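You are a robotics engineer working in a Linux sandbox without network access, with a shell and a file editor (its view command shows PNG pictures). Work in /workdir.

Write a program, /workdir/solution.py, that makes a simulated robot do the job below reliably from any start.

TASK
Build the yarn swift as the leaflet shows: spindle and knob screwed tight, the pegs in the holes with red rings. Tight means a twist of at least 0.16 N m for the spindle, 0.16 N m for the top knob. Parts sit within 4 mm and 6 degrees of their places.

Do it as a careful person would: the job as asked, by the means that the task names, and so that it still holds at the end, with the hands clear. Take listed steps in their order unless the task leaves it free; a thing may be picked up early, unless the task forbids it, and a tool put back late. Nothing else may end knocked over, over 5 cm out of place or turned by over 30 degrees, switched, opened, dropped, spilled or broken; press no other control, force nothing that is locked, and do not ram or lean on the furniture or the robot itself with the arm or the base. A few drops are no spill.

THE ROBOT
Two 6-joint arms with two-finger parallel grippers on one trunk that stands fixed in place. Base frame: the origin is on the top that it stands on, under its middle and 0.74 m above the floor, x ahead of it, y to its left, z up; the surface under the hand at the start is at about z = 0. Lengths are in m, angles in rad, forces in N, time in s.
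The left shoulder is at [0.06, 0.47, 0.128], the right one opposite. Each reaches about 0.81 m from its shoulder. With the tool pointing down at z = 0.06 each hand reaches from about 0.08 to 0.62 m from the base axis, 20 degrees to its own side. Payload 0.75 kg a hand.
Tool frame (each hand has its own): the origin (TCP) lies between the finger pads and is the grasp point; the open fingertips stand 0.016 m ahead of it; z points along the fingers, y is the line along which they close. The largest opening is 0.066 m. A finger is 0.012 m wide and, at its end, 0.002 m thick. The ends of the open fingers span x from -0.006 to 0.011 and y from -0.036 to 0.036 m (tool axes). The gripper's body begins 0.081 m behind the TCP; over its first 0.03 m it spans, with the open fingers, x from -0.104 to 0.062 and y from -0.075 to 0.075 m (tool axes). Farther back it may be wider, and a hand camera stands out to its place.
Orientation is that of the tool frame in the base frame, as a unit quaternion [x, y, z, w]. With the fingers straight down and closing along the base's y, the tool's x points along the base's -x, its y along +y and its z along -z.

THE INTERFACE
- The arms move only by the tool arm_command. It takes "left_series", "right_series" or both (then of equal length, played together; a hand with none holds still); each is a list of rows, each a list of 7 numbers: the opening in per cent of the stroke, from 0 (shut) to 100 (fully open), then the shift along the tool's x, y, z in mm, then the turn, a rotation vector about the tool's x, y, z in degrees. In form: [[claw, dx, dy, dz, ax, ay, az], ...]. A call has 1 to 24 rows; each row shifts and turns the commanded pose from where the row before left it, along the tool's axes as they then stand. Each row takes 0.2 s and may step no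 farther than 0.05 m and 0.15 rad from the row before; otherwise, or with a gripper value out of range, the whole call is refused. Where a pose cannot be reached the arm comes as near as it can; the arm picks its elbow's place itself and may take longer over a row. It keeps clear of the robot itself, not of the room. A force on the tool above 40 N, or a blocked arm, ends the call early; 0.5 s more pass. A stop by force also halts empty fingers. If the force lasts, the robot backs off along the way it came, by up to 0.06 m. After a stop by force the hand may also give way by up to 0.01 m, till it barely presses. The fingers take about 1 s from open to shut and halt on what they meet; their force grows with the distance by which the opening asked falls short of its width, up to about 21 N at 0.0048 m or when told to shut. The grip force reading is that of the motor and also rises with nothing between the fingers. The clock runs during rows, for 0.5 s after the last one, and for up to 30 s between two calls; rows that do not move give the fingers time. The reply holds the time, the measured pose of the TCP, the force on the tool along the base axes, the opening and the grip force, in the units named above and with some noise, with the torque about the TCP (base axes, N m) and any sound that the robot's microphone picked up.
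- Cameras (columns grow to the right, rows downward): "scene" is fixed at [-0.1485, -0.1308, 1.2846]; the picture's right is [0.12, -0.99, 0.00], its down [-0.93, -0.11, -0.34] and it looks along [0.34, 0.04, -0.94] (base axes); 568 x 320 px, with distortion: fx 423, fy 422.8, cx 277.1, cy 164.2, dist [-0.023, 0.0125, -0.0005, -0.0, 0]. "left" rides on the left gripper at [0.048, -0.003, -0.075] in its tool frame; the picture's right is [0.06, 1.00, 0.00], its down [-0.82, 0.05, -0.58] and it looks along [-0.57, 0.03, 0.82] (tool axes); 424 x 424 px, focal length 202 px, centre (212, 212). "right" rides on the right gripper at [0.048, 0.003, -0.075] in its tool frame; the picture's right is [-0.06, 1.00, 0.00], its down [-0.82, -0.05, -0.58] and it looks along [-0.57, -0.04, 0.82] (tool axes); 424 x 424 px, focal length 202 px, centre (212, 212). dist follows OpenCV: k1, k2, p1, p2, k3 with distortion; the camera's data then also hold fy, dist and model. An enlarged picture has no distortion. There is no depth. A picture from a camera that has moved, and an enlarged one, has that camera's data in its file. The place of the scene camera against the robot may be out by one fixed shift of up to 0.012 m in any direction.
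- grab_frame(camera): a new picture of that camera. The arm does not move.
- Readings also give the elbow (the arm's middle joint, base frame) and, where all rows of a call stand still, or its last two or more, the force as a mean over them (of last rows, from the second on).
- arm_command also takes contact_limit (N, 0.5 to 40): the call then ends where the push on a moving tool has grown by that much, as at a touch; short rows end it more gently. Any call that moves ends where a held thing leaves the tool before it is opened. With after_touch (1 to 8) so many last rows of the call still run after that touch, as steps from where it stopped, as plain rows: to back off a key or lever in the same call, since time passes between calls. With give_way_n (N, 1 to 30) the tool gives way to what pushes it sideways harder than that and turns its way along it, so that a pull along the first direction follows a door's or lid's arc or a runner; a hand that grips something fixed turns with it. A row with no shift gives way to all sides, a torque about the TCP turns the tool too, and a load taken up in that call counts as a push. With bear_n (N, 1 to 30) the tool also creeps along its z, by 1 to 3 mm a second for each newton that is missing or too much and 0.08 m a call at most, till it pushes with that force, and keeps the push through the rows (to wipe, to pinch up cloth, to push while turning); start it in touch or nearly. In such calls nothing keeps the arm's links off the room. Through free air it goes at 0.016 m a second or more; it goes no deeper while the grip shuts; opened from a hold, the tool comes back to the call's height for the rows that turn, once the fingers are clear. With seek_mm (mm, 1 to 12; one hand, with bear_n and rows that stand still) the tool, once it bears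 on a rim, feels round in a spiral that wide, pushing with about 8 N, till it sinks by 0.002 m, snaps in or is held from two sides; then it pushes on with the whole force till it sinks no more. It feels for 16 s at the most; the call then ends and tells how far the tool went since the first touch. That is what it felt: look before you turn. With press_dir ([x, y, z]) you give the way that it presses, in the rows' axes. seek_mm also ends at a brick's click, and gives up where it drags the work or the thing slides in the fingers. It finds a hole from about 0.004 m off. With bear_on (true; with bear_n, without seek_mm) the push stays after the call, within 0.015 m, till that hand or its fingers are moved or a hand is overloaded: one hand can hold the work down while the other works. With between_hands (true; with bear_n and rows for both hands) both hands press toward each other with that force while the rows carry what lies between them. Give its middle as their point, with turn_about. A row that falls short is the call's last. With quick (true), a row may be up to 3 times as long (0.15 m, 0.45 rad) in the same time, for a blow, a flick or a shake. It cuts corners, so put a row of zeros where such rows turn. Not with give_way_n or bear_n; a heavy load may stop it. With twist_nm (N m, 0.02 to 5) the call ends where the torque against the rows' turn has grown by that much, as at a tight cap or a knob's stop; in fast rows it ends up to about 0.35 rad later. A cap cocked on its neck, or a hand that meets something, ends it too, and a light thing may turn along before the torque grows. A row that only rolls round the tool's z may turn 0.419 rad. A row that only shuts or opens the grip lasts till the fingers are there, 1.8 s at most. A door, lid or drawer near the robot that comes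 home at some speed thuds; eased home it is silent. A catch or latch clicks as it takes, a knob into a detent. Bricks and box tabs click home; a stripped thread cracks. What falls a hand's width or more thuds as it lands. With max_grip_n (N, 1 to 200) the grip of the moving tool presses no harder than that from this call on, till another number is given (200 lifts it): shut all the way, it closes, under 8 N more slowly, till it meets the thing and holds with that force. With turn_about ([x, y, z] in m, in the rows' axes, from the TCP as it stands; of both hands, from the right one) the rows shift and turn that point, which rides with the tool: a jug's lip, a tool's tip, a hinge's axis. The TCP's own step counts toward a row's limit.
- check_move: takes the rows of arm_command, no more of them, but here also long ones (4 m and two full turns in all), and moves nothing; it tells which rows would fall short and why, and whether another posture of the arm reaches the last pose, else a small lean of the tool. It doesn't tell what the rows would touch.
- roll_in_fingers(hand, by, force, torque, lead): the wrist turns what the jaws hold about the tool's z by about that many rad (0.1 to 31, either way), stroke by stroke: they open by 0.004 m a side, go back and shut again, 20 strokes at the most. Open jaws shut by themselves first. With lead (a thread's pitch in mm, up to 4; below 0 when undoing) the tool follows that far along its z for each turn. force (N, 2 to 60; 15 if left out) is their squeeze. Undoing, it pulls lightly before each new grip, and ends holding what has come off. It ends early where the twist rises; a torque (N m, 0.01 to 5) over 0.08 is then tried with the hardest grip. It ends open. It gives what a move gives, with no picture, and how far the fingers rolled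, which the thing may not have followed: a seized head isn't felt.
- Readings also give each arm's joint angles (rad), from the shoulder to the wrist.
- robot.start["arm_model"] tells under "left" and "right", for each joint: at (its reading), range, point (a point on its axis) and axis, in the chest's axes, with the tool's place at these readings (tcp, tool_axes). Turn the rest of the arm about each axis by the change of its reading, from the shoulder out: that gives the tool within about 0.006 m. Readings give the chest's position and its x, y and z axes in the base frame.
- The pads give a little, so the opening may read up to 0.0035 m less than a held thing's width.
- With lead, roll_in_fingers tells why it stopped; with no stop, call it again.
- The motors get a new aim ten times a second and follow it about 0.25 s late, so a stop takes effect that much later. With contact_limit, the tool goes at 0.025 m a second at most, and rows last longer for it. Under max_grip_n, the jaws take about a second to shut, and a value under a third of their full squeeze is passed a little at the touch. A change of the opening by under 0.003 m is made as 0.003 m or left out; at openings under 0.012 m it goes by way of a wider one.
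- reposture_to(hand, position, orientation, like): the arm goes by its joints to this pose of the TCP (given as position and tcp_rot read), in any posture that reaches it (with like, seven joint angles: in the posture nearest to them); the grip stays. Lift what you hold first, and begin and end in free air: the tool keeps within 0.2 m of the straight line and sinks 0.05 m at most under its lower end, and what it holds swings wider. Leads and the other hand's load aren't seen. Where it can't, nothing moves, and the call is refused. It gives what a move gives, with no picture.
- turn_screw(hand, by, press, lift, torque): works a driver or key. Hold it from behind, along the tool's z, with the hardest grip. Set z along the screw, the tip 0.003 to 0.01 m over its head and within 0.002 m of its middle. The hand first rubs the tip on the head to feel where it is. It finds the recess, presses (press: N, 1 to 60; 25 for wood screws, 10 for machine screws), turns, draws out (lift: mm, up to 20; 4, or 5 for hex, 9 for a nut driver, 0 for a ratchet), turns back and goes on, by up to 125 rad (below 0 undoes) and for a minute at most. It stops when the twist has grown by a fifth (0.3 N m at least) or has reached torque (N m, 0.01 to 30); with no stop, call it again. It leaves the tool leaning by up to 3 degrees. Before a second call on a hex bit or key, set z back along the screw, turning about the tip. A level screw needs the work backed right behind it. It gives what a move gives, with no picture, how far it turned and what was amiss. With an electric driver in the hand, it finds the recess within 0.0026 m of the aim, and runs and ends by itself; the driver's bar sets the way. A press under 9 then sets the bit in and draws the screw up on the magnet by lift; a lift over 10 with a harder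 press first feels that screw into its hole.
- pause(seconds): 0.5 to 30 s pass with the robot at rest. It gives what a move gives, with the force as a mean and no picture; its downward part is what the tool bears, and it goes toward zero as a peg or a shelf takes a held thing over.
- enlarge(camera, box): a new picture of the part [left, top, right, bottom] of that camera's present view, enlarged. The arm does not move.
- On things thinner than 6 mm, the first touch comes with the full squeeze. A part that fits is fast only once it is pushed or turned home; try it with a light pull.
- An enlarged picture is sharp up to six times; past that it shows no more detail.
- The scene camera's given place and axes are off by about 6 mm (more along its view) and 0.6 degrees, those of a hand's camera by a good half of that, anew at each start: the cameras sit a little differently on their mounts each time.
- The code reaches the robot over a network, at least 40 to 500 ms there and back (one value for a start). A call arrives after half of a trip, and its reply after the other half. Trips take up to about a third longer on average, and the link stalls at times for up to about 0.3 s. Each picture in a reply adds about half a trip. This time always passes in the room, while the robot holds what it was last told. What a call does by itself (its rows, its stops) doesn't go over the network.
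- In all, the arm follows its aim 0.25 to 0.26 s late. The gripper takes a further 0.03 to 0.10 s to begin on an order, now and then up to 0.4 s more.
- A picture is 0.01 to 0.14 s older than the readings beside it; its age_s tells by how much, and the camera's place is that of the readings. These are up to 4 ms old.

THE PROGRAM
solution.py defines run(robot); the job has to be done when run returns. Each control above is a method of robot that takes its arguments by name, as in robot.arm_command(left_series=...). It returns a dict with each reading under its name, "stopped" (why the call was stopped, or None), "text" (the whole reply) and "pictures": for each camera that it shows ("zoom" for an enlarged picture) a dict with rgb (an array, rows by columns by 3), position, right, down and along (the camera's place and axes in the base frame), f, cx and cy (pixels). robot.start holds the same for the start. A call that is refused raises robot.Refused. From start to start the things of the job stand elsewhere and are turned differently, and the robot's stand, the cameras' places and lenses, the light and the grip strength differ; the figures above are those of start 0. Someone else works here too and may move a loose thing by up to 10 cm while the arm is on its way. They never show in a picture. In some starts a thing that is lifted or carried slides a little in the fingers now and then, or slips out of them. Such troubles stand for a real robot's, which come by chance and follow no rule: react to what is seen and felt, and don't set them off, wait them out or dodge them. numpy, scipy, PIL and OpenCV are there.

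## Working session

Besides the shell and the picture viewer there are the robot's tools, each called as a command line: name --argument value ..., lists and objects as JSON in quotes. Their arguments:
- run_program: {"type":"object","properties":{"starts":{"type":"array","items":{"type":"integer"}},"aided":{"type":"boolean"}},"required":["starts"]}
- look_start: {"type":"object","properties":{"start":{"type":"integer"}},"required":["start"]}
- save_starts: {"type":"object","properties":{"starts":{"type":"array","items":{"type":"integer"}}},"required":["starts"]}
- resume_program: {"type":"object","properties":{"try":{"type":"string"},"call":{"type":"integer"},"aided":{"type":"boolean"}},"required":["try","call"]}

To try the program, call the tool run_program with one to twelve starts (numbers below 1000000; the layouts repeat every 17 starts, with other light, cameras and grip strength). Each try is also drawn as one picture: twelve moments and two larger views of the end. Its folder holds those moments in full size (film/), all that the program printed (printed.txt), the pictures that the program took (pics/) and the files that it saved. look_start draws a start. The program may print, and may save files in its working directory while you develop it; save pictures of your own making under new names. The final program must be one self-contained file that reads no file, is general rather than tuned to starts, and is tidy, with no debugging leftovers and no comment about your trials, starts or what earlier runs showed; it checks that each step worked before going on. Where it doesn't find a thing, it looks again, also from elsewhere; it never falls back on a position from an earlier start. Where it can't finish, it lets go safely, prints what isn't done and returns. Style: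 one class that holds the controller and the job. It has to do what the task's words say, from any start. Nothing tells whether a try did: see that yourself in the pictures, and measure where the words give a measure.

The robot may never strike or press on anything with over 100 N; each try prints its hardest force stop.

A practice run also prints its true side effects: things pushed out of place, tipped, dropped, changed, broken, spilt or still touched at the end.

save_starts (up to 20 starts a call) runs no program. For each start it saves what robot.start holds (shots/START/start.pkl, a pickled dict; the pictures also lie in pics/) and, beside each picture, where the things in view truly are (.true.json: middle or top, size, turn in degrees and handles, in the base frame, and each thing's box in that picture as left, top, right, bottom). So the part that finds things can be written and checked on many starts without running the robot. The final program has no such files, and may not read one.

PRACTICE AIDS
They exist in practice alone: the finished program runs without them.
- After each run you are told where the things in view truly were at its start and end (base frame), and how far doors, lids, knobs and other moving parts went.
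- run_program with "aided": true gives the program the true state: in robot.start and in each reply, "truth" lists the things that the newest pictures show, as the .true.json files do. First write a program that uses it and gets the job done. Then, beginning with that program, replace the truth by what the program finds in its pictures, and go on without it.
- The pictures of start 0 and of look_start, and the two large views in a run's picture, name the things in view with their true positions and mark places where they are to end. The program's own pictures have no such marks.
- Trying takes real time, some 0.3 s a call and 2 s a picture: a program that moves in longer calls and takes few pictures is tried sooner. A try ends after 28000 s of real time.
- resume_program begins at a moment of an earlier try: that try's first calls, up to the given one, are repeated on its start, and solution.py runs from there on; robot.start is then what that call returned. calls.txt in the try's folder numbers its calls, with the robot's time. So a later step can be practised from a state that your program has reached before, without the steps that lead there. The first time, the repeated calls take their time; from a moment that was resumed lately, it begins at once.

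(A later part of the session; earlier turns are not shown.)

```bash
cd /workdir; cat src/h_job.py
```

```text
    # ---- the swift

    def move_swift(self, pose):
        for thing in self.swift:
            thing.pose = pose @ thing.place

    def built(self, thing):
        return any(thing is other for other in self.swift)

    def build_in(self, thing, place):
        thing.place = place
        self.swift.append(thing)
        self.move_swift(self.foot.pose)

    def fit_swift(self, pictures, places):
        """Fit the whole swift from the first of these places that suits; its arms may have turned. Returns how well."""
        shape, yaw, best = joined(self.swift), yaw_of(self.foot.pose), (None, 0.0)
        turning = [thing for thing in self.swift if thing.name in ARMS]
        spread = (4 * MM, 4 * MM, 2 * MM, 0.002, 0.002, 0.05 * bool(turning))
        for place, turns in itertools.product(places, [[0], range(-90, 90, 3)][:1 + bool(turning)]):
            pose = max((shift(*place[:2], 0) @ turn("z", yaw + angle * DEG) for angle in turns), key=lambda pose: sum(
                colour_share(pictures, thing.shape, pose @ thing.place, ()) for thing in turning))
            best = max(best, best_fit(pictures, shape, [pose], spread, (5, 10), frame=pose), key=lambda item: item[1])
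            if best[1] > CLEAR:
                break
        self.note("swift", round(best[1], 2), best[0] is not None and step_of(invert(self.foot.pose) @ best[0])[[0, 1, 2, 5]] / (MM, MM, MM, DEG))
        if best[1] > FAIR:
            self.move_swift(best[0])
        return best[1] > FAIR

    def swift_places(self, grid):
        """Where the votes suggest the swift's foot or the middle of its pale arm."""
        taken = self.blocks_of(self.swift) + robot_blocks() + self.furniture
        poses = candidates(grid, "foot", taken, RESTS["foot"])[:3]
        if self.built(self.parts["pale arm"]):
            poses += candidates(grid, "pale arm", taken, [SEATS["pale arm"].place])[:3]
        return [pose[:3, 3] for pose in poses]

    def await_rest(self):
        """Wait till the scene camera shows the swift's arms at rest: they run on for long after the least push."""
        shot = self.lens["scene"]
        view = Record(camera=self.told_camera(shot), f=shot["f"], centre=(shot["cx"], shot["cy"]))
        place, depth = project(view, self.foot.pose[:3, 3] + 0.08 * UP)
        half = 0.22 * shot["f"] / depth
        box = np.clip([*place - half, *place + half], 0, shot["rgb"].shape[1::-1] * 2).astype(int).tolist()
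        before = None
        for index in range(14):
            self.update(self.robot.pause(seconds=min(1 + 2 * index, 10)))
            now = tone_of(self.robot.enlarge(camera="scene", box=box)["pictures"]["zoom"]["rgb"], 2)
            if index and share_changed(before, now) < 0.001:
                break
            before = now

    def locate_swift(self):
        """Measure where the swift stands and how it is turned. Returns the pictures that show it."""
        if self.built(self.parts["pale arm"]):
            self.await_rest()
        for attempt in range(4):
            pictures, centre = self.close_ups(self.foot), self.foot.pose[:3, 3]
            if self.fit_swift(pictures, [centre]):
                return pictures
            if attempt == 1:
                pictures += self.views_of(centre + 0.04 * UP, 0.3, [None], 4, self.swift)
            elif attempt > 1:
                pictures += self.survey()
            self.fit_swift(best_views(pictures, self.foot.shape, self.foot.pose, (), 6),
                           self.swift_places(self.count_votes(pictures, centre, 0.35)))
        raise Trouble("the swift can't be made out")

    def review(self):
        """Locate the swift and see that its newest part is still on."""
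        pictures, last = self.locate_swift(), self.swift[-1]
        if last is not self.foot and not last.tight:
            if grade(pictures, last.shape, last.pose, self.blocks_of([last]))[1] < DIM:
                self.check(last)

    def in_place(self, thing):
        """Whether a close look shows this part of the swift in its place."""
        pose, score = grade(self.close_ups(thing), thing.shape, thing.pose, self.blocks_of([thing]), 2)
        miss = carry(pose, thing.shape.middle) - carry(thing.pose, thing.shape.middle)
        self.note("check", thing.name, round(score, 2), miss / MM, round(tilt_of(pose) / DEG, 1))
        return score >= DIM and np.linalg.norm(miss) < 8 * MM and miss[2] < 3.5 * MM

    def check(self, thing):
        """Strike a part off the swift if it isn't in its place, even after the swift is located anew."""
        if not self.in_place(thing):
            self.locate_swift()
            if not self.in_place(thing):
                self.swift = [other for other in self.swift if other is not thing]
                raise Trouble(f"the {thing.name} is not in its place")

    def drag(self, group, suits):
        """Drag the group of things, fingertips on the first, to a place that suits. Returns whether there is one."""
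        plan = self.best_drag(group, suits)
        if not plan:
            return False
        hand, tool, way = plan
        self.note("drag", group[0].name, hand, way / MM)
        if self.held[hand]:
            self.relay(self.held[hand], self.picks(self.held[hand]))
            return True
        self.park(OTHER[hand])
        self.set_gap(hand, 0)
        self.travel(hand, joints_for(hand, shift(*STANDOFF * UP) @ tool))
        self.land(hand, shift(0, 0, 30 * MM) @ tool, FINGERTIP, UP, 2 * MM)
        self.slide(hand, -27 * MM * UP, contact_limit=8)
        while self.push(hand) < (20 if group[0] is self.foot else 7):
            if (self.tool(hand) - tool)[2, 3] < -10 * MM or self.slide(hand, -2 * MM * UP):
                raise Trouble(f"the {hand} fingers missed the {group[0].name}")
        start, moved = self.tool(hand), np.zeros(3)
        for _ in range(3):
            if np.linalg.norm(way - moved) > 5 * MM and np.linalg.norm(self.state[f"{hand}_force"][:2]) < 22:
                self.slide(hand, way - moved, 4 * MM)
                moved = (self.tool(hand) - start)[:3, 3] * (1, 1, 0)
                self.note("  dragged", moved / MM, self.state[f"{hand}_force"])
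        for thing in group:
            thing.pose = shift(*moved) @ thing.pose
        self.relax(hand)
        self.slide(hand, STANDOFF * UP)
        return True

    def free_screws(self):
        """Drag the swift, if need be, to where its screws can be turned."""
        for _ in range(4):
            if not self.can_screw(4 * MM) and self.drag(self.swift, lambda: self.can_screw(12 * MM)):
                self.locate_swift()

    def clear_picks(self, thing):
        """The ways to take the thing, once it is dragged into the open or what is in the way is moved."""
        def in_the_open():
            return self.grasps(thing, thing.pose)

        for _ in range(4):
            if not self.holder(thing):
                self.measure(thing)
            picks = self.picks(thing)
            if picks:
                return picks
            if thing.rack or not self.drag([thing], in_the_open):
                skin = carry(thing.pose, thing.shape.skin)
                loose = [(distances(other.shape.blocks(other.pose), skin).min(), other) for other in self.parts.values()
                         if self.known(other) and other is not thing and not self.built(other)]
                gap, other = min(loose, key=lambda item: item[0], default=(1, None))
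                if gap < 0.04:
                    self.set_aside(other, [column(shift(*point[:2], 0), 0.04, (0, 0.03)) for point in skin[::4]])
                elif self.drag(self.swift, in_the_open):
                    self.locate_swift()
                else:
                    break
        raise Trouble(f"there is no room to take the {thing.name}")

    def set_aside(self, thing, keep_off):
        self.measure(thing)
        self.relay(thing, self.picks(thing), None, keep_off)

    def fetch(self, thing, place):
        """Get the thing into a hand that can bring it to its place on the foot. Returns that hand's grasp."""
        for _ in range(6):
            picks, puts = self.clear_picks(thing), self.puts(thing, self.foot.pose @ place)
            if not puts:
                self.drag(self.swift, lambda: self.puts(thing, self.foot.pose @ place))
                raise Trouble(f"the place of the {thing.name} was out of reach")
            way = self.best_way(thing, picks, puts)
            if not way:
                self.relay(thing, picks, puts)
            elif self.holder(thing) == way.put.hand:
                return way.put
            else:
                self.note("way", thing.name, way.pick.hand, way.put.hand, round(way.cost, 1))
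                self.carry_along(thing, way)
        raise Trouble(f"the {thing.name} could not be fetched")

    def relay(self, thing, picks, puts=None, keep_off=()):
        """Lay the thing on a free spot, if possible one from where one of the puts can follow."""
        options = []
        for spot in itertools.islice(self.free_spots(thing, keep_off), 100 if picks else 0):
            there = self.grasps(thing, spot)
            way = self.best_way(thing, picks, there)
            if not way and self.holder(thing):
                spot, way = self.aslant(thing, spot)
            if way:
                onward = self.best_way(thing, there, puts) if puts else way
                options.append((way.cost + (onward.cost if onward else 50), spot, way))
                if sum(cost < 50 for cost, _, _ in options) > 3:
                    break
        if not options:
            raise Trouble(f"there is no free spot for the {thing.name}")
        _, spot, way = min(options, key=lambda option: option[0])
        self.note("relay", thing.name, spot[:3, 3], way.pick.hand, way.put.hand)
        self.carry_along(thing, way)
        self.put_down(way.put.hand, spot @ way.put.spin)

    def sight(self, hand, host, place):
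        """Hover beside the held thing's place on the host things and measure both. Returns that place's pose."""
        thing = self.held[hand]
        seat = SEATS[thing.name]
        over = shift(0, 0, seat.depth + HOVER) @ host[0].pose @ place @ invert(thing.in_tool)
        asides = [(-12, 0), (-6, 0), (0, 0)] if thing.shape.round else [(0, y) for y in (34, -34, 26, -26, 16, -16, 0)]
        goals = [self.within_range(hand, shift(*(over[:3, :2] @ aside) * (MM, MM, 0)) @ over) for aside in asides]
        room = self.room_test(hand)
        self.travel(hand, next((q for q in goals if q is not None and room(q) > 4 * MM), goals[-1]))
        entry = carry(host[0].pose @ place, seat.nose + seat.depth * UP)
        pictures = [self.photograph(hand, (entry + carry(thing.pose, seat.nose)) / 2, 0.035),
                    self.photograph(hand, entry - 0.03 * UP, 0.1)]
        self.inspect(hand)
        shape, blocks = joined(host), self.blocks_of(host)
        guesses = [host[0].pose @ turn("y", tilt) for tilt in ROCKING[:1 if host[0] is self.foot else None]]
        spread = (4 * MM, 4 * MM, 2 * MM, 0.005, 0.005, 0.03)
        pose, quality = best_fit(pictures, shape, guesses, spread, (2, 4, 7), blocks, shift(*entry))
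        self.note("sight", round(quality, 2), (carry(pose @ place, seat.nose + seat.depth * UP) - entry) / MM,
                  step_of(pose @ invert(host[0].pose))[3:] / DEG)
        if quality < DIM:
            raise Trouble("the swift is no longer where it was")
        if host[0] is self.foot:
            self.move_swift(pose)
        return pose @ place

    def aim_at(self, hand, pose, within=0.7 * MM):
        """Bring the held thing to rest at pose."""
        thing = self.held[hand]
        self.land(hand, pose @ invert(thing.in_tool), carry(thing.in_tool, SEATS[thing.name].nose), UP, within)

    def wiggle(self, hand, pose, radius, petals):
        """Move the held thing round pose: in a circle, or in petals that pass through its middle."""
        centre = pose @ invert(self.held[hand].in_tool)
        angles = np.linspace(0, 2 * np.pi, 24) if petals else np.arange(14) * np.pi / 6
        spots = radius * np.cos(petals / 2 * angles) * np.exp(1j * (angles + self.random.uniform(0, 2 * np.pi)))
        self.trace(hand, [shift(spot.real, spot.imag, 0) @ centre for spot in spots])

    def work_down(self, hand, pose, goal, wiggles):
        """Lower the held thing to less than goal above pose, feeling round where it catches. Returns its height."""
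        thing = self.held[hand]
        high = self.lower(hand, pose[2, 3])
        self.note("lower", high / MM, goal / MM, (thing.pose - pose)[:2, 3] / MM, self.state[f"{hand}_force"])
        for radius, petals in wiggles:
            if high > goal:
                level = (forward(hand, self.aim[hand]) @ thing.in_tool - pose)[2, 3] + (self.push(hand) - 5) * 0.4 * MM
                self.wiggle(hand, shift(0, 0, level) @ pose, radius, petals)
                high = self.lower(hand, pose[2, 3])
                self.note("wiggle", radius / MM, high / MM, (thing.pose - pose)[:2, 3] / MM, self.state[f"{hand}_force"])
        return high

    def slip_on(self, hand, pose):
        """Slide the held thing down the spindle to pose."""
        thing = self.held[hand]
        self.aim_at(hand, shift(0, 0, SEATS[thing.name].depth + 2.5 * MM) @ pose)
        if self.work_down(hand, pose, 2.5 * MM, WIGGLES) > 2.5 * MM:
            raise Trouble(f"the {thing.name} does not go into its place")

    def start_screw(self, hand, pose):
        """Give the held screw its first turn in the thread at pose. Returns how high it then stands."""
        thing, roll = self.held[hand], self.joints(hand)[5]
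        aside = (pose @ invert(thing.in_tool))[:3, 1] * (9 * MM, 9 * MM, 0)
        self.aim_at(hand, shift(*aside + (SEATS[thing.name].depth + 5 * MM) * UP) @ pose, 2 * MM)
        rim = self.lower(hand, pose[2, 3])
        self.note("rim", rim / MM, (thing.pose - pose)[:2, 3] / MM)
        self.slide(hand, 15 * MM * UP)
        self.aim_at(hand, shift(0, 0, rim + 2.5 * MM) @ pose)
        high = self.work_down(hand, pose, rim - 1.3 * MM, WIGGLES[:2])
        if high > rim - 1.3 * MM:
            raise Trouble(f"the {thing.name} does not find its thread")
        self.stroke(hand)
        self.note("first stroke", (high - thing.pose[2, 3] + pose[2, 3]) / MM)
        if thing.pose[2, 3] - pose[2, 3] > high - 0.4 * MM:
            self.twist(hand, roll - self.joints(hand)[5], RUNNING_PRESS)
            raise Trouble(f"the thread of the {thing.name} does not catch")
        return thing.pose[2, 3] - pose[2, 3]

    def watch_peg(self, hand, arm, place, pose):
        """Measure the held peg and its place on the arm, which dips and swings at a touch. Returns that place."""
        peg, hole = self.held[hand], carry(pose, 16 * MM * UP)
        picture = self.photograph(hand, hole, 0.055)
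        guesses = [pose @ invert(place) @ turn("z", swing * DEG) @ turn("y", np.sign(place[0, 3]) * dip * DEG)
                   for swing in (0, -1, 1, -2, 2, -3, 3, -4, 4, -5, 5) for dip in (0, 1.5, 3, 4.5, 6)]
        seen, quality = best_fit([picture], arm.shape, guesses, (MM, MM, 4 * MM, 0.02, 0.02, 0.01), (2,),
                                 self.blocks_of([arm]), shift(*hole))
        peg.pose, score = fit([picture], peg.shape, picture.tool @ peg.in_tool,
                              (0.3 * MM, 0.3 * MM, MM, 0.02, 0.02, 1e-4), 2 * MM, frame=picture.tool)
        peg.in_tool = invert(picture.tool) @ peg.pose
        self.note("peg", round(quality, 2), round(score, 2), (seen @ place - pose)[:3, 3] / MM, (peg.pose - seen @ place)[:3, 3] / MM)
        if min(quality, score) < DIM:
            raise Trouble("the peg and its hole can't be made out")
        return (seen @ place)[:3, 3]

    def set_peg(self, hand, arm, place):
        peg = self.held[hand]
        for _ in range(5):
            seen = self.sight(hand, [arm], place)
            raised = max((seen - arm.pose @ place)[2, 3] - 1.5 * MM, 0)  # an end that is tipped up yields to a touch
            pose = seen @ invert(place) @ turn("y", raised / place[0, 3]) @ place
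            self.aim_at(hand, shift(0, 0, 19 * MM + raised) @ pose)
            for height, most in ((9 * MM, 12.5 * MM), (-2.5 * MM, 3 * MM)):
                self.slide(hand, ((pose - peg.pose)[2, 3] + height) * UP, 3 * MM)
                hole = self.watch_peg(hand, arm, place, seen)
                for radius in (1.2 * MM, 2 * MM):
                    if peg.pose[2, 3] - hole[2] > most:
                        self.wiggle(hand, shift(*hole[:2] - pose[:2, 3], height) @ pose, radius, 4)
                        hole = self.watch_peg(hand, arm, place, seen)
                if peg.pose[2, 3] - hole[2] > most:
                    break
            else:
                return
            self.slide(hand, ((seen - peg.pose)[2, 3] + 35 * MM) * UP)
        raise Trouble("the peg does not go into its hole")

    def sits_at(self, thing, place):
        """Whether the thing turns out to be at its place on the foot already."""
        def miss():
            return carry(thing.pose, thing.shape.middle) - carry(self.foot.pose @ place, thing.shape.middle)

        if self.holder(thing) or not self.known(thing) or np.linalg.norm(miss()) > 0.03:
            return False
        self.measure(thing)
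        near = np.linalg.norm(miss()[:2]) < 3 * MM and abs(miss()[2]) < (7 if thing.name in SCREWS else 3) * MM
        lined_up = thing.shape.round or abs((self.foot.pose @ place)[:3, 0] @ thing.pose[:3, 1]) < 0.1
        return near and lined_up and tilt_of(thing.pose) < 6 * DEG

    def mount_part(self, thing, place, arm=None):
        """Fetch the thing and put it at place on the foot, a peg into the arm."""
        if self.sits_at(thing, place):
            high = (thing.pose - self.foot.pose @ place)[2, 3] if thing.name in SCREWS else 0
            self.build_in(thing, shift(0, 0, high) @ place)
            return
        put = self.fetch(thing, place)
        hand = put.hand
        self.park(OTHER[hand])
        if arm:
            self.set_peg(hand, arm, invert(arm.place) @ place @ put.spin)
        elif thing.name in SCREWS:
            place = shift(0, 0, self.start_screw(hand, self.sight(hand, self.swift, place @ put.spin))) @ place
        else:
            self.slip_on(hand, self.sight(hand, self.swift, place @ put.spin))
        self.back_off(hand, put.gap)
        self.build_in(thing, place)

    # ---- screwing

    def twist(self, hand, angle, press, **options):
        """Turn the held thing clockwise about its own axis, pressing it straight down with about this force."""
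        thing, reach = self.held[hand], np.linalg.norm((self.tool(hand)[:3, 3] - shoulder(hand))[:2])
        give = (self.state[f"{hand}_force"] - press * UP) * (SIDE_GIVE, SIDE_GIVE, GIVE * reach**2)
        start = shift(*give) @ forward(hand, self.aim[hand] + self.lead[hand])
        centre = shift(*carry(start, carry(thing.in_tool, thing.shape.middle) * (1, 0, 1)))
        angles = np.linspace(0, angle, 2 + int(abs(angle) / 0.13))[1:]
        path = [joints_for(hand, centre @ shift(0, 0, -LEAD * part) @ turn("z", -part) @ invert(centre) @ start)
                for part in angles]
        self.aim[hand], self.lead[hand] = path[-1], np.zeros(6)
        return self.follow(hand, path, **options)

    def stroke(self, hand):
        """Turn the held thing as far as the wrist goes, or till it resists. Returns whether it is tight."""
        drags, floor = self.drags[hand], self.tool(hand)[2, 3] - MOST_SINK
        while (left := STROKE / 2 - self.joints(hand)[5]) > 0.1 and self.tool(hand)[2, 3] > floor:
            stop = self.twist(hand, min(left, 1.8), RUNNING_PRESS, twist_nm=0.11)
            self.note("stroke", stop and stop[:60], round(self.joints(hand)[5], 2), self.torque(hand), self.tool(hand)[:3, 3] / MM,
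                      self.state[f"{hand}_force"], self.gap(hand) / MM)
            if stop or self.torque(hand) > np.median(drags) + 0.09:
                return self.tighten(hand, np.median(drags), floor) > TIGHT
            drags.append(self.torque(hand))
        return False

    def tighten(self, hand, drag, floor):
        """Turn by small steps till the fingers slip or the twist is ample. Returns the twist reached beyond drag.

        A press keeps the foot from turning along but uses up friction in the fingers, so it grows only slowly."""
        start, torques, reached = self.tool(hand), [0.0, 0.0], 0.0
        for index in range(24):
            if self.twist(hand, 2 * DEG * (index > 0), RUNNING_PRESS + 0.6 * index):
                raise Trouble(f"the {hand} hand was stopped while it tightened")
            torques.append(self.torque(hand) - drag)
            self.note("  inch", round(torques[-1], 2), self.state[f"{hand}_force"], self.tool(hand)[:3, 3] / MM, self.joints(hand)[5] / DEG)
            if self.tool(hand)[2, 3] < floor or np.linalg.norm((self.tool(hand) - start)[:2, 3]) > 3 * MM:
                break
            reached = max(reached, np.mean(torques[-3:]))
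            if reached > AMPLE or self.joints(hand)[5] > 2.88 or index > 6 and reached < 0.06:
                break
        self.note("twist", round(reached, 3), round(drag, 3))
        return reached

    def screw_home(self, thing):
        """Turn the thing that stands in its thread till it is tight."""
        self.free_screws()
        grip = GRIPS[thing.name][0]
        options = [self.best_grasp(hand, thing, thing.pose, grip, 0.01, True) for hand in SIDES]
        if not any(options):
            raise Trouble(f"the {thing.name} is out of reach")
        best = min(filter(None, options), key=lambda option: option.cost)
        hand, home = best.hand, SEATS[thing.name].place
        self.park(OTHER[hand])
        self.grasp(thing, best, best.spin)
        spot, high = thing.pose[:3, 3], (thing.pose - self.foot.pose @ home)[2, 3]
        for _ in range(16):
            roll = self.joints(hand)[5]
            thing.tight = self.stroke(hand)
            if thing.tight:
                break
            high = max(high - LEAD * (self.joints(hand)[5] - roll), 0)
            thing.place = shift(0, 0, high) @ home
            self.note("height", high / MM)
            self.regrip(hand, grip)
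            astray = (spot - thing.pose[:3, 3]) * (1, 1, 0)
            if np.linalg.norm(astray) > 13 * MM:  # the foot wanders under the strokes
                self.slide(hand, astray, 3 * MM, contact_limit=15)
                self.note("home", astray / MM, (spot - thing.pose[:3, 3]) / MM, self.state[f"{hand}_force"])
                self.relax(hand)
        self.back_off(hand, grip.width + OPENING)
        if not thing.tight:
            raise Trouble(f"the {thing.name} does not get tight")
        thing.place = home
        self.move_swift(self.foot.pose)

    def regrip(self, hand, grip):
        """Open the fingers, roll the wrist back and take the thing in its thread anew."""
        thing = self.held[hand]
        x, y, _ = carry(self.tool(hand), thing.in_tool[:3, 3] * (1, 0, 1))
        self.relax(hand)
        self.held[hand] = None
        self.move_swift(shift(x, y, self.foot.pose[2, 3]) @ turn("z", yaw_of(self.foot.pose)))
        self.set_gap(hand, grip.width + 20 * MM)
        sunk = (thing.pose @ grip.tool - self.tool(hand))[2, 3]
        if sunk > 2 * MM:
            self.slide(hand, sunk * UP, 3 * MM)
        back = -STROKE / 2 - self.joints(hand)[5]
        self.aim[hand][5] += back
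        self.play(hand, [self.command[hand] @ turn("z", angle) for angle in np.linspace(0, back, 16)[1:]])
        picture = self.photograph(hand, carry(thing.pose, thing.shape.middle), 0.04)
        places = [(0, 0, 0), *ring_points([0, 0, 0], 9 * MM, 8)[0]]  # an opening finger may take the thing along
        pose, quality = best_fit([picture], thing.shape, [shift(*place) @ thing.pose for place in places],
                                 (5 * MM, 5 * MM, 0.7 * MM, 0.003, 0.003, 1e-4), (3, 8))
        self.note("regrip", round(quality, 2), (pose - thing.pose)[:3, 3] / MM)
        if quality < FAIR:
            raise Trouble(f"the {thing.name} has left its place")
        pose = shift(*pose[:3, 3]) @ turn("z", yaw_of(self.tool(hand)) - yaw_of(grip.tool))
        self.trace(hand, [shift(0, 0, height * MM) @ pose @ grip.tool for height in (3, 6, 6, 4, 2, 1, 0)])
        if np.linalg.norm((self.tool(hand) - pose @ grip.tool)[:2, 3]) > 1.8 * MM:
            self.land(hand, shift(0, 0, 2 * MM) @ pose @ grip.tool)
        self.advance(hand, pose @ grip.tool)
        self.close_on(hand, thing, pose, grip)

    # ---- the steps

    def prepare(self):
        """Calibrate the arms and find what is on the table."""
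        self.first_survey = pictures = self.survey()
        self.furniture = (leaflets(self.calibrate(pictures)) or FIRST_GUESS[1:]) + UNSEEN
        for hand in SIDES:
            self.table[hand] = table_tone([picture for picture in pictures if picture.hand == hand])
        for picture in pictures:
            picture.table = self.table[picture.hand]
        self.take_stock(pictures)
        if not self.known(self.foot):
            self.search(self.foot)
        for thing in [*self.racks, *(self.parts[name] for name in ARMS)]:
            if not self.known(thing):
                with contextlib.suppress(Trouble):
                    self.search(thing)
        spots = TABLE[0] + np.moveaxis(np.indices(self.bare.shape), 0, -1) * CELL
        self.bare += np.linalg.norm(spots - self.foot.pose[:2, 3], axis=2) < 0.085  # nothing else lies under the foot
        self.swift = [self.foot]

    def add_part(self, thing):
        self.free_screws()
        if thing.name == "pale arm":
            for arm in (self.parts["dark arm"], thing):
                if not self.holder(arm):
                    self.measure(arm)
            self.move_swift(shift(*self.foot.pose[:3, 3]) @ turn("z", self.cross_yaw()))
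        self.mount_part(thing, SEATS[thing.name].place)

    def marked_hole(self, arm, side):
        """The place on the foot of a peg in the red-ringed hole at one end of the arm."""
        point = carry(arm.pose, [side * 0.15, 0, 18 * MM])
        holes = [at for at in PEG_HOLES if at * side > 0]
        for count in (1, 3):
            for picture in self.views_of(point, 0.18, [0.06], count, self.swift):
                pose, _ = best_fit([picture], arm.shape, [arm.pose @ turn("y", tilt) for tilt in ROCKING],
                                   (3 * MM, 3 * MM, MM, 0.005, 0.005, 0.02), (3, 6), frame=shift(*point))
                rings = [carry(pose, ring_points([at, 0, 18 * MM], 7 * MM, 24)[0]) for at in holes]
                tones = [sample(picture.tone, project(picture, ring)[0]) for ring in rings]
                redness = np.array([np.median(tone[:, 0] - tone[:, 1]) for tone in tones])
                self.note("rings", arm.name, side, round(_, 2), redness)
                if redness.max() > np.median(redness) + 0.2:
                    return arm.place @ shift(holes[redness.argmax()], 0, 0) @ SEATS["peg"].place
        raise Trouble(f"no red ring is seen at an end of the {arm.name}")

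    def add_peg(self, arm, side):
        for name, end in itertools.product(ARMS, (-1, 1)):
            if (name, end) not in self.holes:
                self.holes[name, end] = self.marked_hole(self.parts[name], end)
        place = self.holes[arm.name, side]
        loose = [peg for peg in self.pegs if not self.built(peg)]
        peg = min(loose, key=lambda peg: (not self.holder(peg), peg.place is not place, not peg.rack,
                                          self.effort(peg, self.foot.pose @ place)))
        self.mount_part(peg, place, arm)

    def look_over(self):
        """See that the pegs stand in their places, and take the hands away."""
        for peg in self.pegs:
            self.check(peg)
        for hand in SIDES:
            self.park(hand)
        self.finished = True

    def steps_left(self):
        """What is still to do, in the leaflet's order: (words, method, arguments)."""
        steps = [] if self.swift else [("finding the parts", self.prepare, ())]
        for name in ("spindle", "washer", "pale arm", "dark arm", "knob"):
            thing = self.parts[name]
            if not self.built(thing):
                steps.append((f"putting on the {name}", self.add_part, (thing,)))
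            if name in SCREWS and not thing.tight:
                steps.append((f"tightening the {name}", self.screw_home, (thing,)))
        for name, side in itertools.product(ARMS, (-1, 1)):
            end = (SEATS[name].place @ shift(side, 0, 0))[:2, 3]
            if not any(self.built(peg) and peg.place[:2, 3] @ end > 0.1 for peg in self.pegs):
                steps.append((f"setting a peg in the {name}", self.add_peg, (self.parts[name], side)))
        return steps + [("the last look", self.look_over, ())] * (not self.finished)
```

```bash
cd /workdir; cat src/e_find.py src/i_run.py; cat src/c_x.py
```

```text
    # ---- finding things

    def blocks_of(self, without):
        return [item for thing in self.things if not any(thing is other for other in without)
                for item in thing.shape.blocks(thing.pose)]

    def count_votes(self, pictures, centre=None, radius=0.0):
        """The colour votes for the whole table or round centre; notes where the table is bare."""
        first, last = np.zeros(2, int), np.array(self.bare.shape)
        if centre is not None:
            first, last = np.clip((centre[:2] + [[-radius], [radius]] - TABLE[0]) / CELL, 0, last).astype(int)
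        grid = vote(pictures, TABLE[0] + first * CELL, last - first)
        self.bare[first[0]:last[0], first[1]:last[1]] += grid.votes[:, :, 0, COLOURS.index("table")]
        return grid

    def is_bare(self, points):
        cells = np.clip(np.rint((points[..., :2] - TABLE[0]) / CELL).astype(int), 0, np.array(self.bare.shape) - 1)
        return self.bare[cells[..., 0], cells[..., 1]] > 0.8

    def odd_places(self, thing, grid):
        """Where a thing that has fallen might lie: on the swift, or on or against something else."""
        seat, others = SEATS[thing.name], self.blocks_of([thing]) + robot_blocks() + self.furniture
        seats = [shift(0, 0, high) @ seat.place for high in (0, seat.depth)]
        places = [self.foot.pose @ place for place in (self.holes.values() if thing.name == "peg" else seats)]
        places = [pose for pose in places if thing.name != "peg" or distances(others, carry(pose, [0.05 * UP]))[0] > 0]
        return places + [pose for pose in candidates(grid, thing.name, others, ODD_RESTS[thing.name])
                         if distances(others, carry(pose, thing.shape.skin)).min() < 8 * MM][:20]

    def doubt(self, thing, pose):
        """How far to distrust a find: it was missed there, or that spot looked so when the thing was seen elsewhere."""
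        middle = carry(pose, thing.shape.middle)
        if thing.shape.size > 0.06:
            return 0.0
        doubt = 0.12 * sum(np.linalg.norm(middle - place) < 0.02 for place in thing.misses)
        sightings = [place for other in [*self.pegs, thing] if other.name == thing.name for place in other.sightings]
        if sightings and np.linalg.norm(sightings - middle, axis=1).min() > 0.02:
            views = best_views(self.first_survey, thing.shape, pose, ())
            doubt += 1.5 * max(grade(views, thing.shape, pose, ())[1] - 0.2, 0)
        return doubt

    def detect(self, thing, pictures, grid=None, guesses=(), least=FAIR):
        """Look for the thing at the guessed poses or where the votes suggest it. Sets its pose if it is there."""
        hiding = self.blocks_of([thing]) + robot_blocks()
        if grid:
            guesses = candidates(grid, thing.name, hiding + self.furniture, RESTS[thing.name])[:16]
        pose, score = find(pictures, thing.name, guesses, hiding, lambda pose: self.doubt(thing, pose) if grid else 0)
        if grid and self.swift and thing.name in ODD_RESTS and score < CLEAR:
            odd = find(pictures, thing.name, self.odd_places(thing, grid), hiding, lambda pose: self.doubt(thing, pose))
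            pose, score = odd if odd[1] > score + 0.04 else (pose, score)
        self.note("detect", thing.name, round(score, 2), pose is not None and describe(thing.shape, pose))
        thing.hint = pose
        if score < least:
            return False
        thing.pose = upright_spin(thing.shape, pose)
        thing.sightings += [] if grid else [carry(pose, thing.shape.middle)]
        if not self.known(thing):
            self.things.append(thing)
        return True

    def forget(self, thing):
        self.things = [other for other in self.things if other is not thing]

    def stock(self, rack, pictures):
        """Note the pegs that stand in the rack."""
        for peg in self.pegs:
            if peg.rack is rack:
                self.forget(peg)
                peg.rack = None
        for side in (-1, 1):
            peg = next((peg for peg in self.pegs if not self.known(peg)), None)
            if peg and self.detect(peg, pictures, guesses=[rack.pose @ shift(side * 50 * MM, 0, 8 * MM)], least=0.25):
                peg.rack = rack

    def known(self, thing):
        return any(thing is other for other in self.things)

    def take_stock(self, pictures, wanted=()):
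        """Find in pictures of the whole table whatever is not known yet; pegs outside the racks only if wanted."""
        grid = self.count_votes(pictures)
        for thing in [self.foot, *(self.parts[name] for name in ARMS), *self.racks, *self.parts.values(), *wanted]:
            if not self.known(thing) and self.detect(thing, pictures, grid) and thing.name == "rack":
                self.stock(thing, pictures)

    def lookers(self, point):
        """The hands in the order in which they should look at point: empty ones first, then the nearer one."""
        return sorted(SIDES, key=lambda hand: (bool(self.held[hand]), np.linalg.norm(shoulder(hand) - point)))

    def views_of(self, point, distance, radii, count, without=()):
        """Pictures from several directions, enlarged to each of the radii (None: whole) round point."""
        sights, pictures = [], []
        for hand in self.lookers(point):
            if not sights:
                self.park(OTHER[hand])
                self.set_gap(hand, 0 if self.held[hand] else FULL_GAP)
                while len(sights) < count:
                    sight = self.go_to_view(hand, point, distance, without, sights)
                    if sight is None:
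                        break
                    sights.append(sight)
                    pictures += [self.photograph(hand, point if radius else None, radius) for radius in radii]
        return pictures

    def close_ups(self, thing):
        point, size = carry(thing.pose, thing.shape.middle), thing.shape.size
        if thing is self.foot:
            point, size = point + 0.035 * UP, max(0.09, *(other.shape.size for other in self.swift))
        radii = [size + 0.015] + [0.05] * int(size > 0.1)
        return self.views_of(point, 0.16 + 0.3 * size, radii, 2, [thing, *self.swift])

    def look_round(self, thing, points):
        """Look for the thing round the points."""
        pictures = []
        for point in points:
            pictures += self.views_of(point * (1, 1, 0) + 0.02 * UP, 0.24, [None], 4 // len(points), self.things)
        return self.detect(thing, pictures, self.count_votes(pictures, np.mean(points, 0), 0.2 + thing.shape.size))

    def search(self, thing):
        """Find a thing that isn't where it was: round that place, all over the table, then under the loose arms."""
        self.note("search", thing.name)
        self.forget(thing)
        if thing.rack:
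            rack, thing.rack = thing.rack, None
            self.measure(rack)
            raise Trouble("a peg is not where it was in its rack")
        if thing.pose is not None:
            thing.misses.append(carry(thing.pose, thing.shape.middle))
            thing.pose = None
            if len(thing.misses) % 3 and self.look_round(thing, thing.misses[:1]):
                return
        if self.surveys < SURVEYS_AT_MOST:
            self.take_stock(self.survey(), [thing])
        if not self.known(thing) and thing.hint is not None:
            self.look_round(thing, [carry(thing.hint, thing.shape.middle)])
        for arm in (self.parts["dark arm"], self.parts["pale arm"]):
            if not self.known(thing) and thing.name == "washer" and self.known(arm):
                place = arm.pose
                self.set_aside(arm, [block(place, (-0.23, 0.23), (-0.04, 0.04), (-0.03, 0.03))])
                self.look_round(thing, carry(place, [[-0.11, 0, 0], [0.11, 0, 0]]))
        if not self.known(thing):
            raise Trouble(f"the {thing.name} is nowhere to be seen")

    def measure(self, thing):
        """Measure from close by how the thing lies, searching for it if it has gone."""
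        for _ in range(4):
            if not self.known(thing):
                self.search(thing)
            pictures, blocks = self.close_ups(thing), self.blocks_of([thing])
            nearby = fit(pictures, thing.shape, thing.pose, (0.02, 0.02, MM, 0.001, 0.001, 0.1), 12 * MM)[0]
            guesses = other_rests(thing) + [nearby]
            if thing.name in ARMS:
                guesses = [how_arm_lies(pictures, thing.shape, guesses, blocks)]
            elif thing.name in ODD_RESTS and thing.misses:
                guesses = any_rests(pictures, thing, blocks) + guesses
            if self.detect(thing, pictures, guesses=guesses, least=CLOSE_UP_GRADES.get(thing.name, 0.45)):
                if thing.name == "washer":  # both faces are alike
                    thing.pose = min(thing.pose, rolled(thing, np.pi), key=lambda pose: min(
                        [grasp.cost for grasp in self.grasps(thing, pose)] + [99 - pose[2, 2]]))
                elif thing.name == "rack":
                    self.stock(thing, self.views_of(thing.pose[:3, 3] + 0.06 * UP, 0.22, [0.1], 2, [thing, *self.pegs]))
                elif thing.shape.round and not thing.rack:
                    thing.pose = upright_spin(thing.shape, right_way_up(pictures, thing, blocks))
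                thing.misses = []
                return
            self.forget(thing)
        raise Trouble(f"the {thing.name} could not be measured")

    def recover(self):
        """Bring both hands into free air after a step that went wrong."""
        for hand in sorted(SIDES, key=lambda hand: bool(self.held[hand])):
            thing, room = self.held[hand], self.room_test(hand)
            if thing and not self.built(thing):
                for _ in range(4):
                    now, above = (room(joints_for(hand, shift(*up * UP) @ self.tool(hand))) for up in (0, 20 * MM))
                    if now < 14 * MM and above > now - 3 * MM:
                        self.relax(hand)
                        self.slide(hand, 20 * MM * UP)
                continue
            gap = self.claw[hand] / 100 * FULL_GAP
            if self.gap(hand) > gap + 3 * MM:  # the fingers are shut on something that is to stay
                gap = self.gap(hand) + OPENING
            if room(self.joints(hand)) < 12 * MM:
                self.back_off(hand, gap)
            self.set_gap(hand, gap)

    def empty_hands(self):
        for thing in list(self.held.values()):
            if thing and not self.built(thing):
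                self.relay(thing, self.picks(thing))

    def build(self):
        """Take the steps in turn, each again if it goes wrong. Returns those that are not done."""
        failures = []
        for _ in range(STEPS_AT_MOST):
            steps = self.steps_left()
            if not steps or failures.count(steps[0][0]) >= ATTEMPTS:
                break
            words, method, arguments = steps[0]
            try:
                if self.swift:
                    self.review()
                if failures.count(words) in (3, 6):
                    self.empty_hands()
                method(*arguments)
                failures, self.mishaps = [other for other in failures if other != words], []
            except Exception as trouble:
                print(f"While {words}: {trouble}")
                self.note("TROUBLE", trouble)
                failures.append(words)
                self.mishaps += [self.journey] if self.journey else []
                with contextlib.suppress(Trouble, self.robot.Refused):
                    self.recover()
        return [words for words, _, _ in self.steps_left()]

    def let_go(self):
        """Put down what the hands still hold and take them away."""
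        with contextlib.suppress(Trouble, self.robot.Refused):
            self.empty_hands()
        for hand in SIDES:
            with contextlib.suppress(Trouble, self.robot.Refused):
                if self.held[hand]:
                    self.lower(hand, 0.0)
                    self.back_off(hand, FULL_GAP)
                self.park(hand)


def run(robot):
    builder = SwiftBuilder(robot)
    left = builder.build()
    if left:
        builder.let_go()
    print("Not done: " + "; ".join(left) if left else "The swift is built.")


def sample(image, places):
    """The image's values at pixel places, which may lie between pixels."""
    flat = places.reshape(len(places), -1, 2).astype(np.float32)
    values = cv2.remap(image, flat, None, cv2.INTER_LINEAR, borderMode=cv2.BORDER_REPLICATE)
    return values.reshape(places.shape[:-1] + image.shape[2:])


def in_view(picture, points, blocks=()):
    """Which points lie in the picture and behind neither the robot nor the blocks."""
    places, depth = project(picture, points)
    shown = (depth > 0.02) & (places.min(1) > 2) & (places.max(1) < len(picture.rgb) - 3)
    eye = picture.camera[:3, 3]
    rays, balls = points[shown] - eye, picture.robot[:, :3] - eye
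    along = unit(rays) @ balls.T
    hidden = ((balls**2).sum(1) - along**2 < picture.robot[:, 3]**2) & (along < np.linalg.norm(rays, axis=1)[:, None])
    hidden = (hidden & (along > 0.03)).any(1)
    if len(blocks) and len(rays):
        steps = points[shown, None] - unit(rays)[:, None] * np.linspace(0.006, 0.15, 16)[:, None]
        middle = steps.mean(0)
        near = all_distances(blocks, middle).min(1) < np.linalg.norm(steps - middle, axis=2).max()
        if near.any():
            gaps = distances(list(itertools.compress(blocks, near)), steps.reshape(-1, 3))
            hidden |= (gaps.reshape(len(rays), -1) < 0).any(1)
    shown[shown] = ~hidden
    return shown


def outline(picture, shape, pose, blocks=()):
    """Points of the shape's edges that the picture shows, and their tangents, in the shape's axes."""
    eye = carry(invert(pose), picture.camera[:3, 3])
    points, tangents = shape.edges(eye)
    steps = points[:, None] + unit(eye - points)[:, None] * np.geomspace(0.5 * MM, 0.15, 26)[:, None]
    shown = ~shape.inside(steps).any(1)
    shown[shown] = in_view(picture, carry(pose, points[shown]), blocks)
    return points[shown], tangents[shown]


def drawn(picture, pose, points, tangents):
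    """The pixel places and depths of edge points, and the edges' normals in the picture."""
    places, depth = project(picture, carry(pose, points))
    along = project(picture, carry(pose, points + 1e-4 * tangents))[0] - places
    return places, depth, unit(along)[:, ::-1] * (1, -1)


def nearest_edges(picture, places, normals, reach):
    """How far along its normal each place lies from a clear edge, and how clear and near that is (0 to 1)."""
    stride = max(1.0, np.median(reach) / 4)
    steps = np.arange(-10, 11) * stride
    tangents = normals[:, None, None, ::-1] * (1, -1)
    grid = places[:, None, None] + normals[:, None, None] * steps[:, None, None] \
        + tangents * np.linspace(-2, 2, 5)[:, None] * stride
    profile = sample(picture.tone, grid).mean(2)
    slope = np.linalg.norm(profile[:, 2:] - profile[:, :-2], axis=2)
    before, peak, after = slope[:, :-2], slope[:, 1:-1], slope[:, 2:]
    offsets = steps[2:-2] + 0.5 * stride * (before - after) / np.minimum(before - 2 * peak + after, -1e-6)
    weights = ((peak >= before) & (peak > after)) * peak**2 / (peak**2 + 0.08**2)
    weights = weights * np.exp(-0.5 * (offsets / reach[:, None])**2)
    best = np.arange(len(places)), weights.argmax(1)
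    return offsets[best], weights[best]


def fit(pictures, shape, pose, spread, reach=3 * MM, blocks=(), frame=None):
    """Move the shape till its edges lie on those of the pictures. Returns its pose and how well they do (0 to 1).

    spread tells how far it may shift along and turn about the axes of frame (else upright ones in its middle)."""
    frame = shift(*carry(pose, shape.middle)) if frame is None else frame
    first, values, quality = pose, np.zeros(6), 0.0
    spread = np.asarray(spread, float)
    for index, width in enumerate(np.r_[np.geomspace(reach, 0.3 * MM, 10), 0.3 * MM, 0.3 * MM]):
        if index % 4 == 0:
            outlines = [(picture, *outline(picture, shape, pose, blocks)) for picture in pictures]
        normal, pull, found = np.eye(6), -values, []
        for picture, points, tangents in outlines:
            if len(points) < 5:
                continue
            places, depth, normals = drawn(picture, pose, points, tangents)
            pixels = np.maximum(width * picture.f / depth, 0.8)
            offsets, weights = nearest_edges(picture, places, normals, pixels)
            across = np.c_[normals, -(normals * (places - picture.centre)).sum(1) / picture.f]
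            across = across * (picture.f / depth)[:, None] @ picture.camera[:3, :3].T @ frame[:3, :3]
            slopes = np.c_[across, np.cross(carry(invert(frame) @ pose, points), across)] * spread
            scaled = slopes.T * weights / pixels**2 * min(1, 60 / len(points))
            normal, pull = normal + scaled @ slopes, pull + scaled @ offsets
            found.append(weights)
        if not found:
            return first, 0.0
        values = values + np.linalg.solve(normal, pull)
        pose = frame @ nudge(values * spread) @ invert(frame) @ first
        quality = np.concatenate(found).sum() / (sum(map(len, found)) + 10)
    return pose, quality


def best_fit(pictures, shape, poses, spread, reaches, blocks=(), frame=None):
    """The best of the fits from each of the poses, with each of the reaches (mm); near ties go to the earlier one."""
    fits = [fit(pictures, shape, pose, spread, reach * MM, blocks, frame) for pose in poses for reach in reaches]
    return next(item for item in fits if item[1] >= max(quality for _, quality in fits) - 0.005)
```

```bash
cd /workdir; cat /tmp/o.py; cat tools/final.py; ls runs/046_start186 runs/046_start186/p | head -40; grep -n "def fit\b" -A48 src/c_y.py src/c_vision.py | head -120
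```

```text
import sys; sys.path.insert(0,'/workdir/dev')
from truth import *
import pickle,time
np.set_printoptions(precision=2,suppress=True,linewidth=200)
def load(run,n):
    ck=pickle.load(open(glob.glob(f'/workdir/runs/*{run}/ck{n}.pkl')[0],'rb'))
    r=Record(start=pickle.load(open('/workdir/shots/0/start.pkl','rb')),Refused=KeyError)
    b=SwiftBuilder(r); restore(b,ck['s']); b.state=ck['state']; b.note=lambda *x:print(*x); return b
"""src/*.py -> one file without the development notes"""
import ast,glob,sys,re
src=''.join(open(f).read() for f in sorted(glob.glob('/workdir/src/[a-z]_*.py')))
tree=ast.parse(src); drop=set()
for node in ast.walk(tree):
    if isinstance(node,ast.Expr) and isinstance(node.value,ast.Call) and getattr(node.value.func,'attr','')=='note':
        drop|=set(range(node.lineno,node.end_lineno+1))
    if isinstance(node,ast.FunctionDef) and node.name in('note','describe'):
        drop|=set(range(node.lineno,node.end_lineno+(2 if node.name=='note' else 3)))
out=''.join(l for i,l in enumerate(src.splitlines(True),1) if i not in drop)
compile(out,'solution','exec'); open(sys.argv[1],'w').write(out)
print(len(out.splitlines()),'lines; over 120:',sum(len(l)>120 for l in out.splitlines()),'longest',max(map(len,out.splitlines())))
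tree=ast.parse(out)
names=[n.id for n in ast.walk(tree) if isinstance(n,ast.Name) and isinstance(n.ctx,ast.Load)]+[n.attr for n in ast.walk(tree) if isinstance(n,ast.Attribute)]
for n in ast.walk(tree):
    if isinstance(n,ast.FunctionDef):
        if n.name not in names and n.name not in('run','__init__'): print('unused def',n.name)
        loads={x.id for x in ast.walk(n) if isinstance(x,ast.Name) and isinstance(x.ctx,ast.Load)}
        for x in ast.walk(n):
            if isinstance(x,ast.Name) and isinstance(x.ctx,ast.Store) and x.id not in loads and x.id!='_': print('unused var',n.name,x.id)
            if isinstance(x,ast.arg) and x.arg not in loads and x.arg!='self': print('unused arg',n.name,x.arg)
for n in tree.body:
    if isinstance(n,ast.Assign):
        for x in ast.walk(n.targets[0]):
            if isinstance(x,ast.Name) and x.id not in names: print('unused const',x.id)
runs/046_start186:
calls.txt
ck0.pkl
ck1029.pkl
ck1088.pkl
ck1166.pkl
ck117.pkl
ck1236.pkl
ck1306.pkl
ck1376.pkl
ck1446.pkl
ck1516.pkl
ck204.pkl
ck243.pkl
ck281.pkl
ck325.pkl
ck359.pkl
ck412.pkl
ck445.pkl
ck496.pkl
ck554.pkl
ck62.pkl
ck662.pkl
ck704.pkl
ck764.pkl
ck816.pkl
ck839.pkl
ck868.pkl
ck926.pkl
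film
film.png
first.pkl
out.txt
p
pics
printed.txt
replies.txt
solution.py
swift_used.py
```

```bash
cd /workdir; cat tools/log.sh; tools/log.sh 046_start186 860 1100 | cut -c1-220 | head -150; cat /tmp/v.py
```

```text
#!/bin/bash
# log.sh RUN FROMCALL TOCALL [extra exclude regex]
awk -v a=$2 -v b=$3 '$1+0>=a && $1+0<=b' /workdir/runs/*$1/out.txt | grep -Ev "${4:-  land|  inch|  circle|stop right|stop left}" | sed -E 's/([0-9]\.[0-9]{2})[0-9]+/\1/g; s/ +/ /g; s/\[ /[/g; s/stopped in row ([0-9]+) \((right|left) hand\): the torque grew by the am[a-z]*/TQ\1/' | cut -c1-170
861 2189 peg 0.7 0.68 [0.05 0.08 -6.21] [1.75 0.08 16.9 ]
863 2197 peg 0.7 0.65 [0.72 -1.2 -0.68] [-0.45 0.37 6.42]
865 2201 peg 0.71 0.63 [1.02 -1.34 -1.17] [0.26 -0.33 1.4 ]
868 2207 ===== setting a peg in the dark arm real 3249 cpu 320
891 2283 swift 0.67 [-0.27 1.25 1.94 -1.01]
896 2300 detect peg 0.62 [291.5 112.9 60.5 79.9 0.1]
896 2300 way peg right right 0.8
902 2319 last look peg 0.68 [1.97 0.78 0.77 0.25 -0.1 0.04]
906 2329 reached [1.15 -0.75 -0.29]
907 2331 gap peg 19.3
909 2333 in hand peg 0.68 [-0.22 -0.41 -1.14 -1.76 -1.15 0.03]
914 2340 in hand peg 0.69 [-0.04 -0.4 -1.3 -1.62 -0.7 0.03]
914 2340 sight 0.66 [0.21 0.32 -0.17] [0.46 -0.44 0.47]
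919 2352 peg 0.76 0.75 [-0.04 0.22 -5.34] [-0.18 -0.4 15.46]
921 2360 peg 0.73 0.71 [1.56 -0.06 -0.6 ] [-0.07 -0.65 9.14]
923 2364 peg 0.78 0.71 [2.66 0.67 -1.65] [-0.26 -0.61 1.03]
926 2370 ===== setting a peg in the dark arm real 3426 cpu 333
949 2444 swift 0.67 [0.16 0.05 -0.28 0.32]
954 2458 detect peg 0.62 [137.8 -258.7 8.4 15.7 88.3]
954 2458 way peg right right 3.1
958 2469 last look peg 0.68 [-0.32 0.81 0.53 0.47 1.43 0.02]
960 2474 reached [0.81 0.62 -0.55]
961 2476 gap peg 14.5
963 2478 in hand peg 0.65 [-0.51 -0.24 1.14 -0.04 -0. 0.01]
968 2490 in hand peg 0.6 [-0.79 -0.57 1.25 -0.55 0.03 0.04]
968 2490 sight 0.77 [-1.24 -0.6 2.09] [0.11 0.1 0.22]
972 2498 peg 0.75 0.67 [0.62 -0.14 -6.54] [-0.08 0.83 15.52]
974 2506 peg 0.74 0.68 [0.26 -0.64 -7.84] [0.06 0.98 15.64]
976 2514 peg 0.72 0.68 [-0.13 -1.02 -8.13] [1.89 -0.41 15.58]
981 2519 in hand peg 0.64 [0.61 0.21 0.79 0.54 -1.73 -0.02]
981 2519 sight 0.76 [-2.44 -1.59 0.97] [-0. 0.05 0.86]
985 2527 peg 0.72 0.72 [-0.15 -0.57 -6.25] [0.52 0.21 15.62]
987 2535 peg 0.68 0.66 [-0.17 -0.61 -7.45] [-0.52 0.16 15.67]
989 2543 peg 0.75 0.71 [0.07 -0.36 -7.38] [0.95 -3.8 16.01]
994 2548 in hand peg 0.63 [0.99 0.26 0.98 0.68 -2.36 -0.03]
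994 2548 sight 0.76 [-1.66 -1.41 3.31] [0.3 0.21 0.68]
998 2557 peg 0.72 0.7 [-0.1 -0.32 -7.26] [0.21 1.06 14.83]
1000 2565 peg 0.72 0.69 [-0.18 -0.28 -7.77] [2.17 -2.23 15.28]
1002 2572 peg 0.75 0.71 [0.45 0.1 -9.47] [-0.01 -3.23 16.29]
1007 2578 in hand peg 0.61 [0.56 0.18 0.84 0.56 -1.76 -0.02]
1007 2578 sight 0.72 [-2.1 -0.5 -6.8] [-2.03 -1.08 0.03]
1011 2587 peg 0.72 0.69 [1.28 -0.01 -3.19] [0.17 1.37 15.38]
1013 2594 peg 0.75 0.74 [-0.09 -0.7 -2.76] [0.36 0.54 15.71]
1015 2602 peg 0.71 0.68 [1.81 0.43 -3.61] [0.33 0.84 15.72]
1020 2606 in hand peg 0.64 [1.05 0.28 0.65 0.69 -2.43 -0.03]
1020 2606 sight 0.77 [-1.2 -0.92 0.7 ] [-0.03 0.06 0.21]
1024 2615 peg 0.71 0.73 [0.2 -0.42 -6.11] [0.29 0.35 15.65]
1026 2622 peg 0.74 0.72 [0.28 -0.36 -8.3 ] [0.64 -1.82 16.01]
1028 2630 peg 0.74 0.73 [0.81 0.03 -8.24] [0.86 -2.38 16.02]
1029 2634 TROUBLE the peg does not go into its hole
1029 2634 ===== setting a peg in the dark arm real 3873 cpu 368
1053 2727 swift 0.64 [-0.34 -1.95 -1.86 0.9 ]
1053 2727 CHAOS empty hands
1053 2727 relay peg [0.11 -0.17 0.01] right right
1070 2775 detect peg 0.59 [140.1 -218.9 8.2 -58.1 88.3]
1070 2775 way peg right right 2.8
1073 2783 last look peg 0.73 [2.79 -0.42 0.13 -0.15 -0.25 0. ]
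1076 2791 reached [0.17 -0.06 -0.82]
1077 2792 gap peg 14.5
1080 2794 in hand peg 0.5 [-8.62 -0.18 10.22 0.37 95.91 0.33]
1080 2794 TROUBLE the peg swung round in the fingers
1088 2809 ===== setting a peg in the dark arm real 4127 cpu 385
from dev.ds import *
a=sys.argv; show(a[1],[int(x) for x in a[2].split(',')],over=int(a[3]) if len(a)>3 else 1,cols=int(a[4]) if len(a)>4 else 3,size=int(a[5]) if len(a)>5 else 400)
```

```bash
cd /workdir; tools/py /tmp/v.py 046_start186 967,968,972,985,998,1024 1 3 520; grep -n "WIGGLES\|^SLIPS\|^SWINGS\|\"peg\"" src/*.py | head -30
```

```text
src/b_shapes.py:108:    "peg": turned("pale", [(4.75, 0), (4.75, 16), (8, 16), (8, 88), (10.4, 93.7), (10.4, 100), (6, 106)],
src/b_shapes.py:128:    "peg": [(61, 0), (9, 88)], "spindle": [(14.5, 90), (12, 104), (18, 76), (34.5, 0)],
src/b_shapes.py:135:    "peg": ((88,), [(tilt,) for tilt in (20, 45, 60, 75, 105, 120, 135)]),
src/b_shapes.py:160:    "peg": grips(21, (0, 0, 97), (0, -12, 15, 30, 42), 4) + grips(16, (0, 0, 58), (55, -70, -90), 9, cost=0.4)
src/b_shapes.py:165:               "peg": np.outer([0, -0.025, 0.025], UP),
src/b_shapes.py:175:         "dark arm": seat(64, 20, 9, np.pi / 2), "knob": seat(83, 10), "peg": seat(2, 16)}
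src/d_motion.py:37:SLIPS = [(0, 0, 0), (3, 0, 0), (-3, 0, 0), (0, 4, 0), (0, -4, 0), (0, 0, 7), (0, 0, -7), (0, 8, 0),
src/d_motion.py:39:SWINGS = [(x, z, pitch) for pitch in range(-96, 97, 12) for x, z in ((0, 0), (0, 6), (-4, 3), (4, 3), (0, 12))]
src/d_motion.py:40:WIGGLES = [(0.8 * MM, 0), (1.5 * MM, 0), (3 * MM, 4), (4.5 * MM, 4), (6 * MM, 4)]  # radius and petals
src/d_motion.py:79:        self.pegs = [new_thing("peg") for _ in range(4)]
src/e_find.py:25:        places = [self.foot.pose @ place for place in (self.holes.values() if thing.name == "peg" else seats)]
src/e_find.py:26:        places = [pose for pose in places if thing.name != "peg" or distances(others, carry(pose, [0.05 * UP]))[0] > 0]
src/f_plan.py:124:        rest = resting(thing.name, *{"spindle": (14.5, 90), "peg": (9, 88)}.get(thing.name, (shape.middle[2] / MM,)))
src/f_plan.py:175:                    hole = seat @ shift(side * 0.15, 0, 0) @ SEATS["peg"].place
src/g_handle.py:63:        spread = (4 * MM, MM, 4 * MM, 0.06 if thing.name == "peg" else 0.01, 0.08, 0.01)
src/h_job.py:248:        if self.work_down(hand, pose, 2.5 * MM, WIGGLES) > 2.5 * MM:
src/h_job.py:260:        high = self.work_down(hand, pose, rim - 1.3 * MM, WIGGLES[:2])
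src/h_job.py:281:        self.note("peg", round(quality, 2), round(score, 2), (seen @ place - pose)[:3, 3] / MM, (peg.pose - seen @ place)[:3, 3] / MM)
src/h_job.py:484:                    return arm.place @ shift(holes[redness.argmax()], 0, 0) @ SEATS["peg"].place
```

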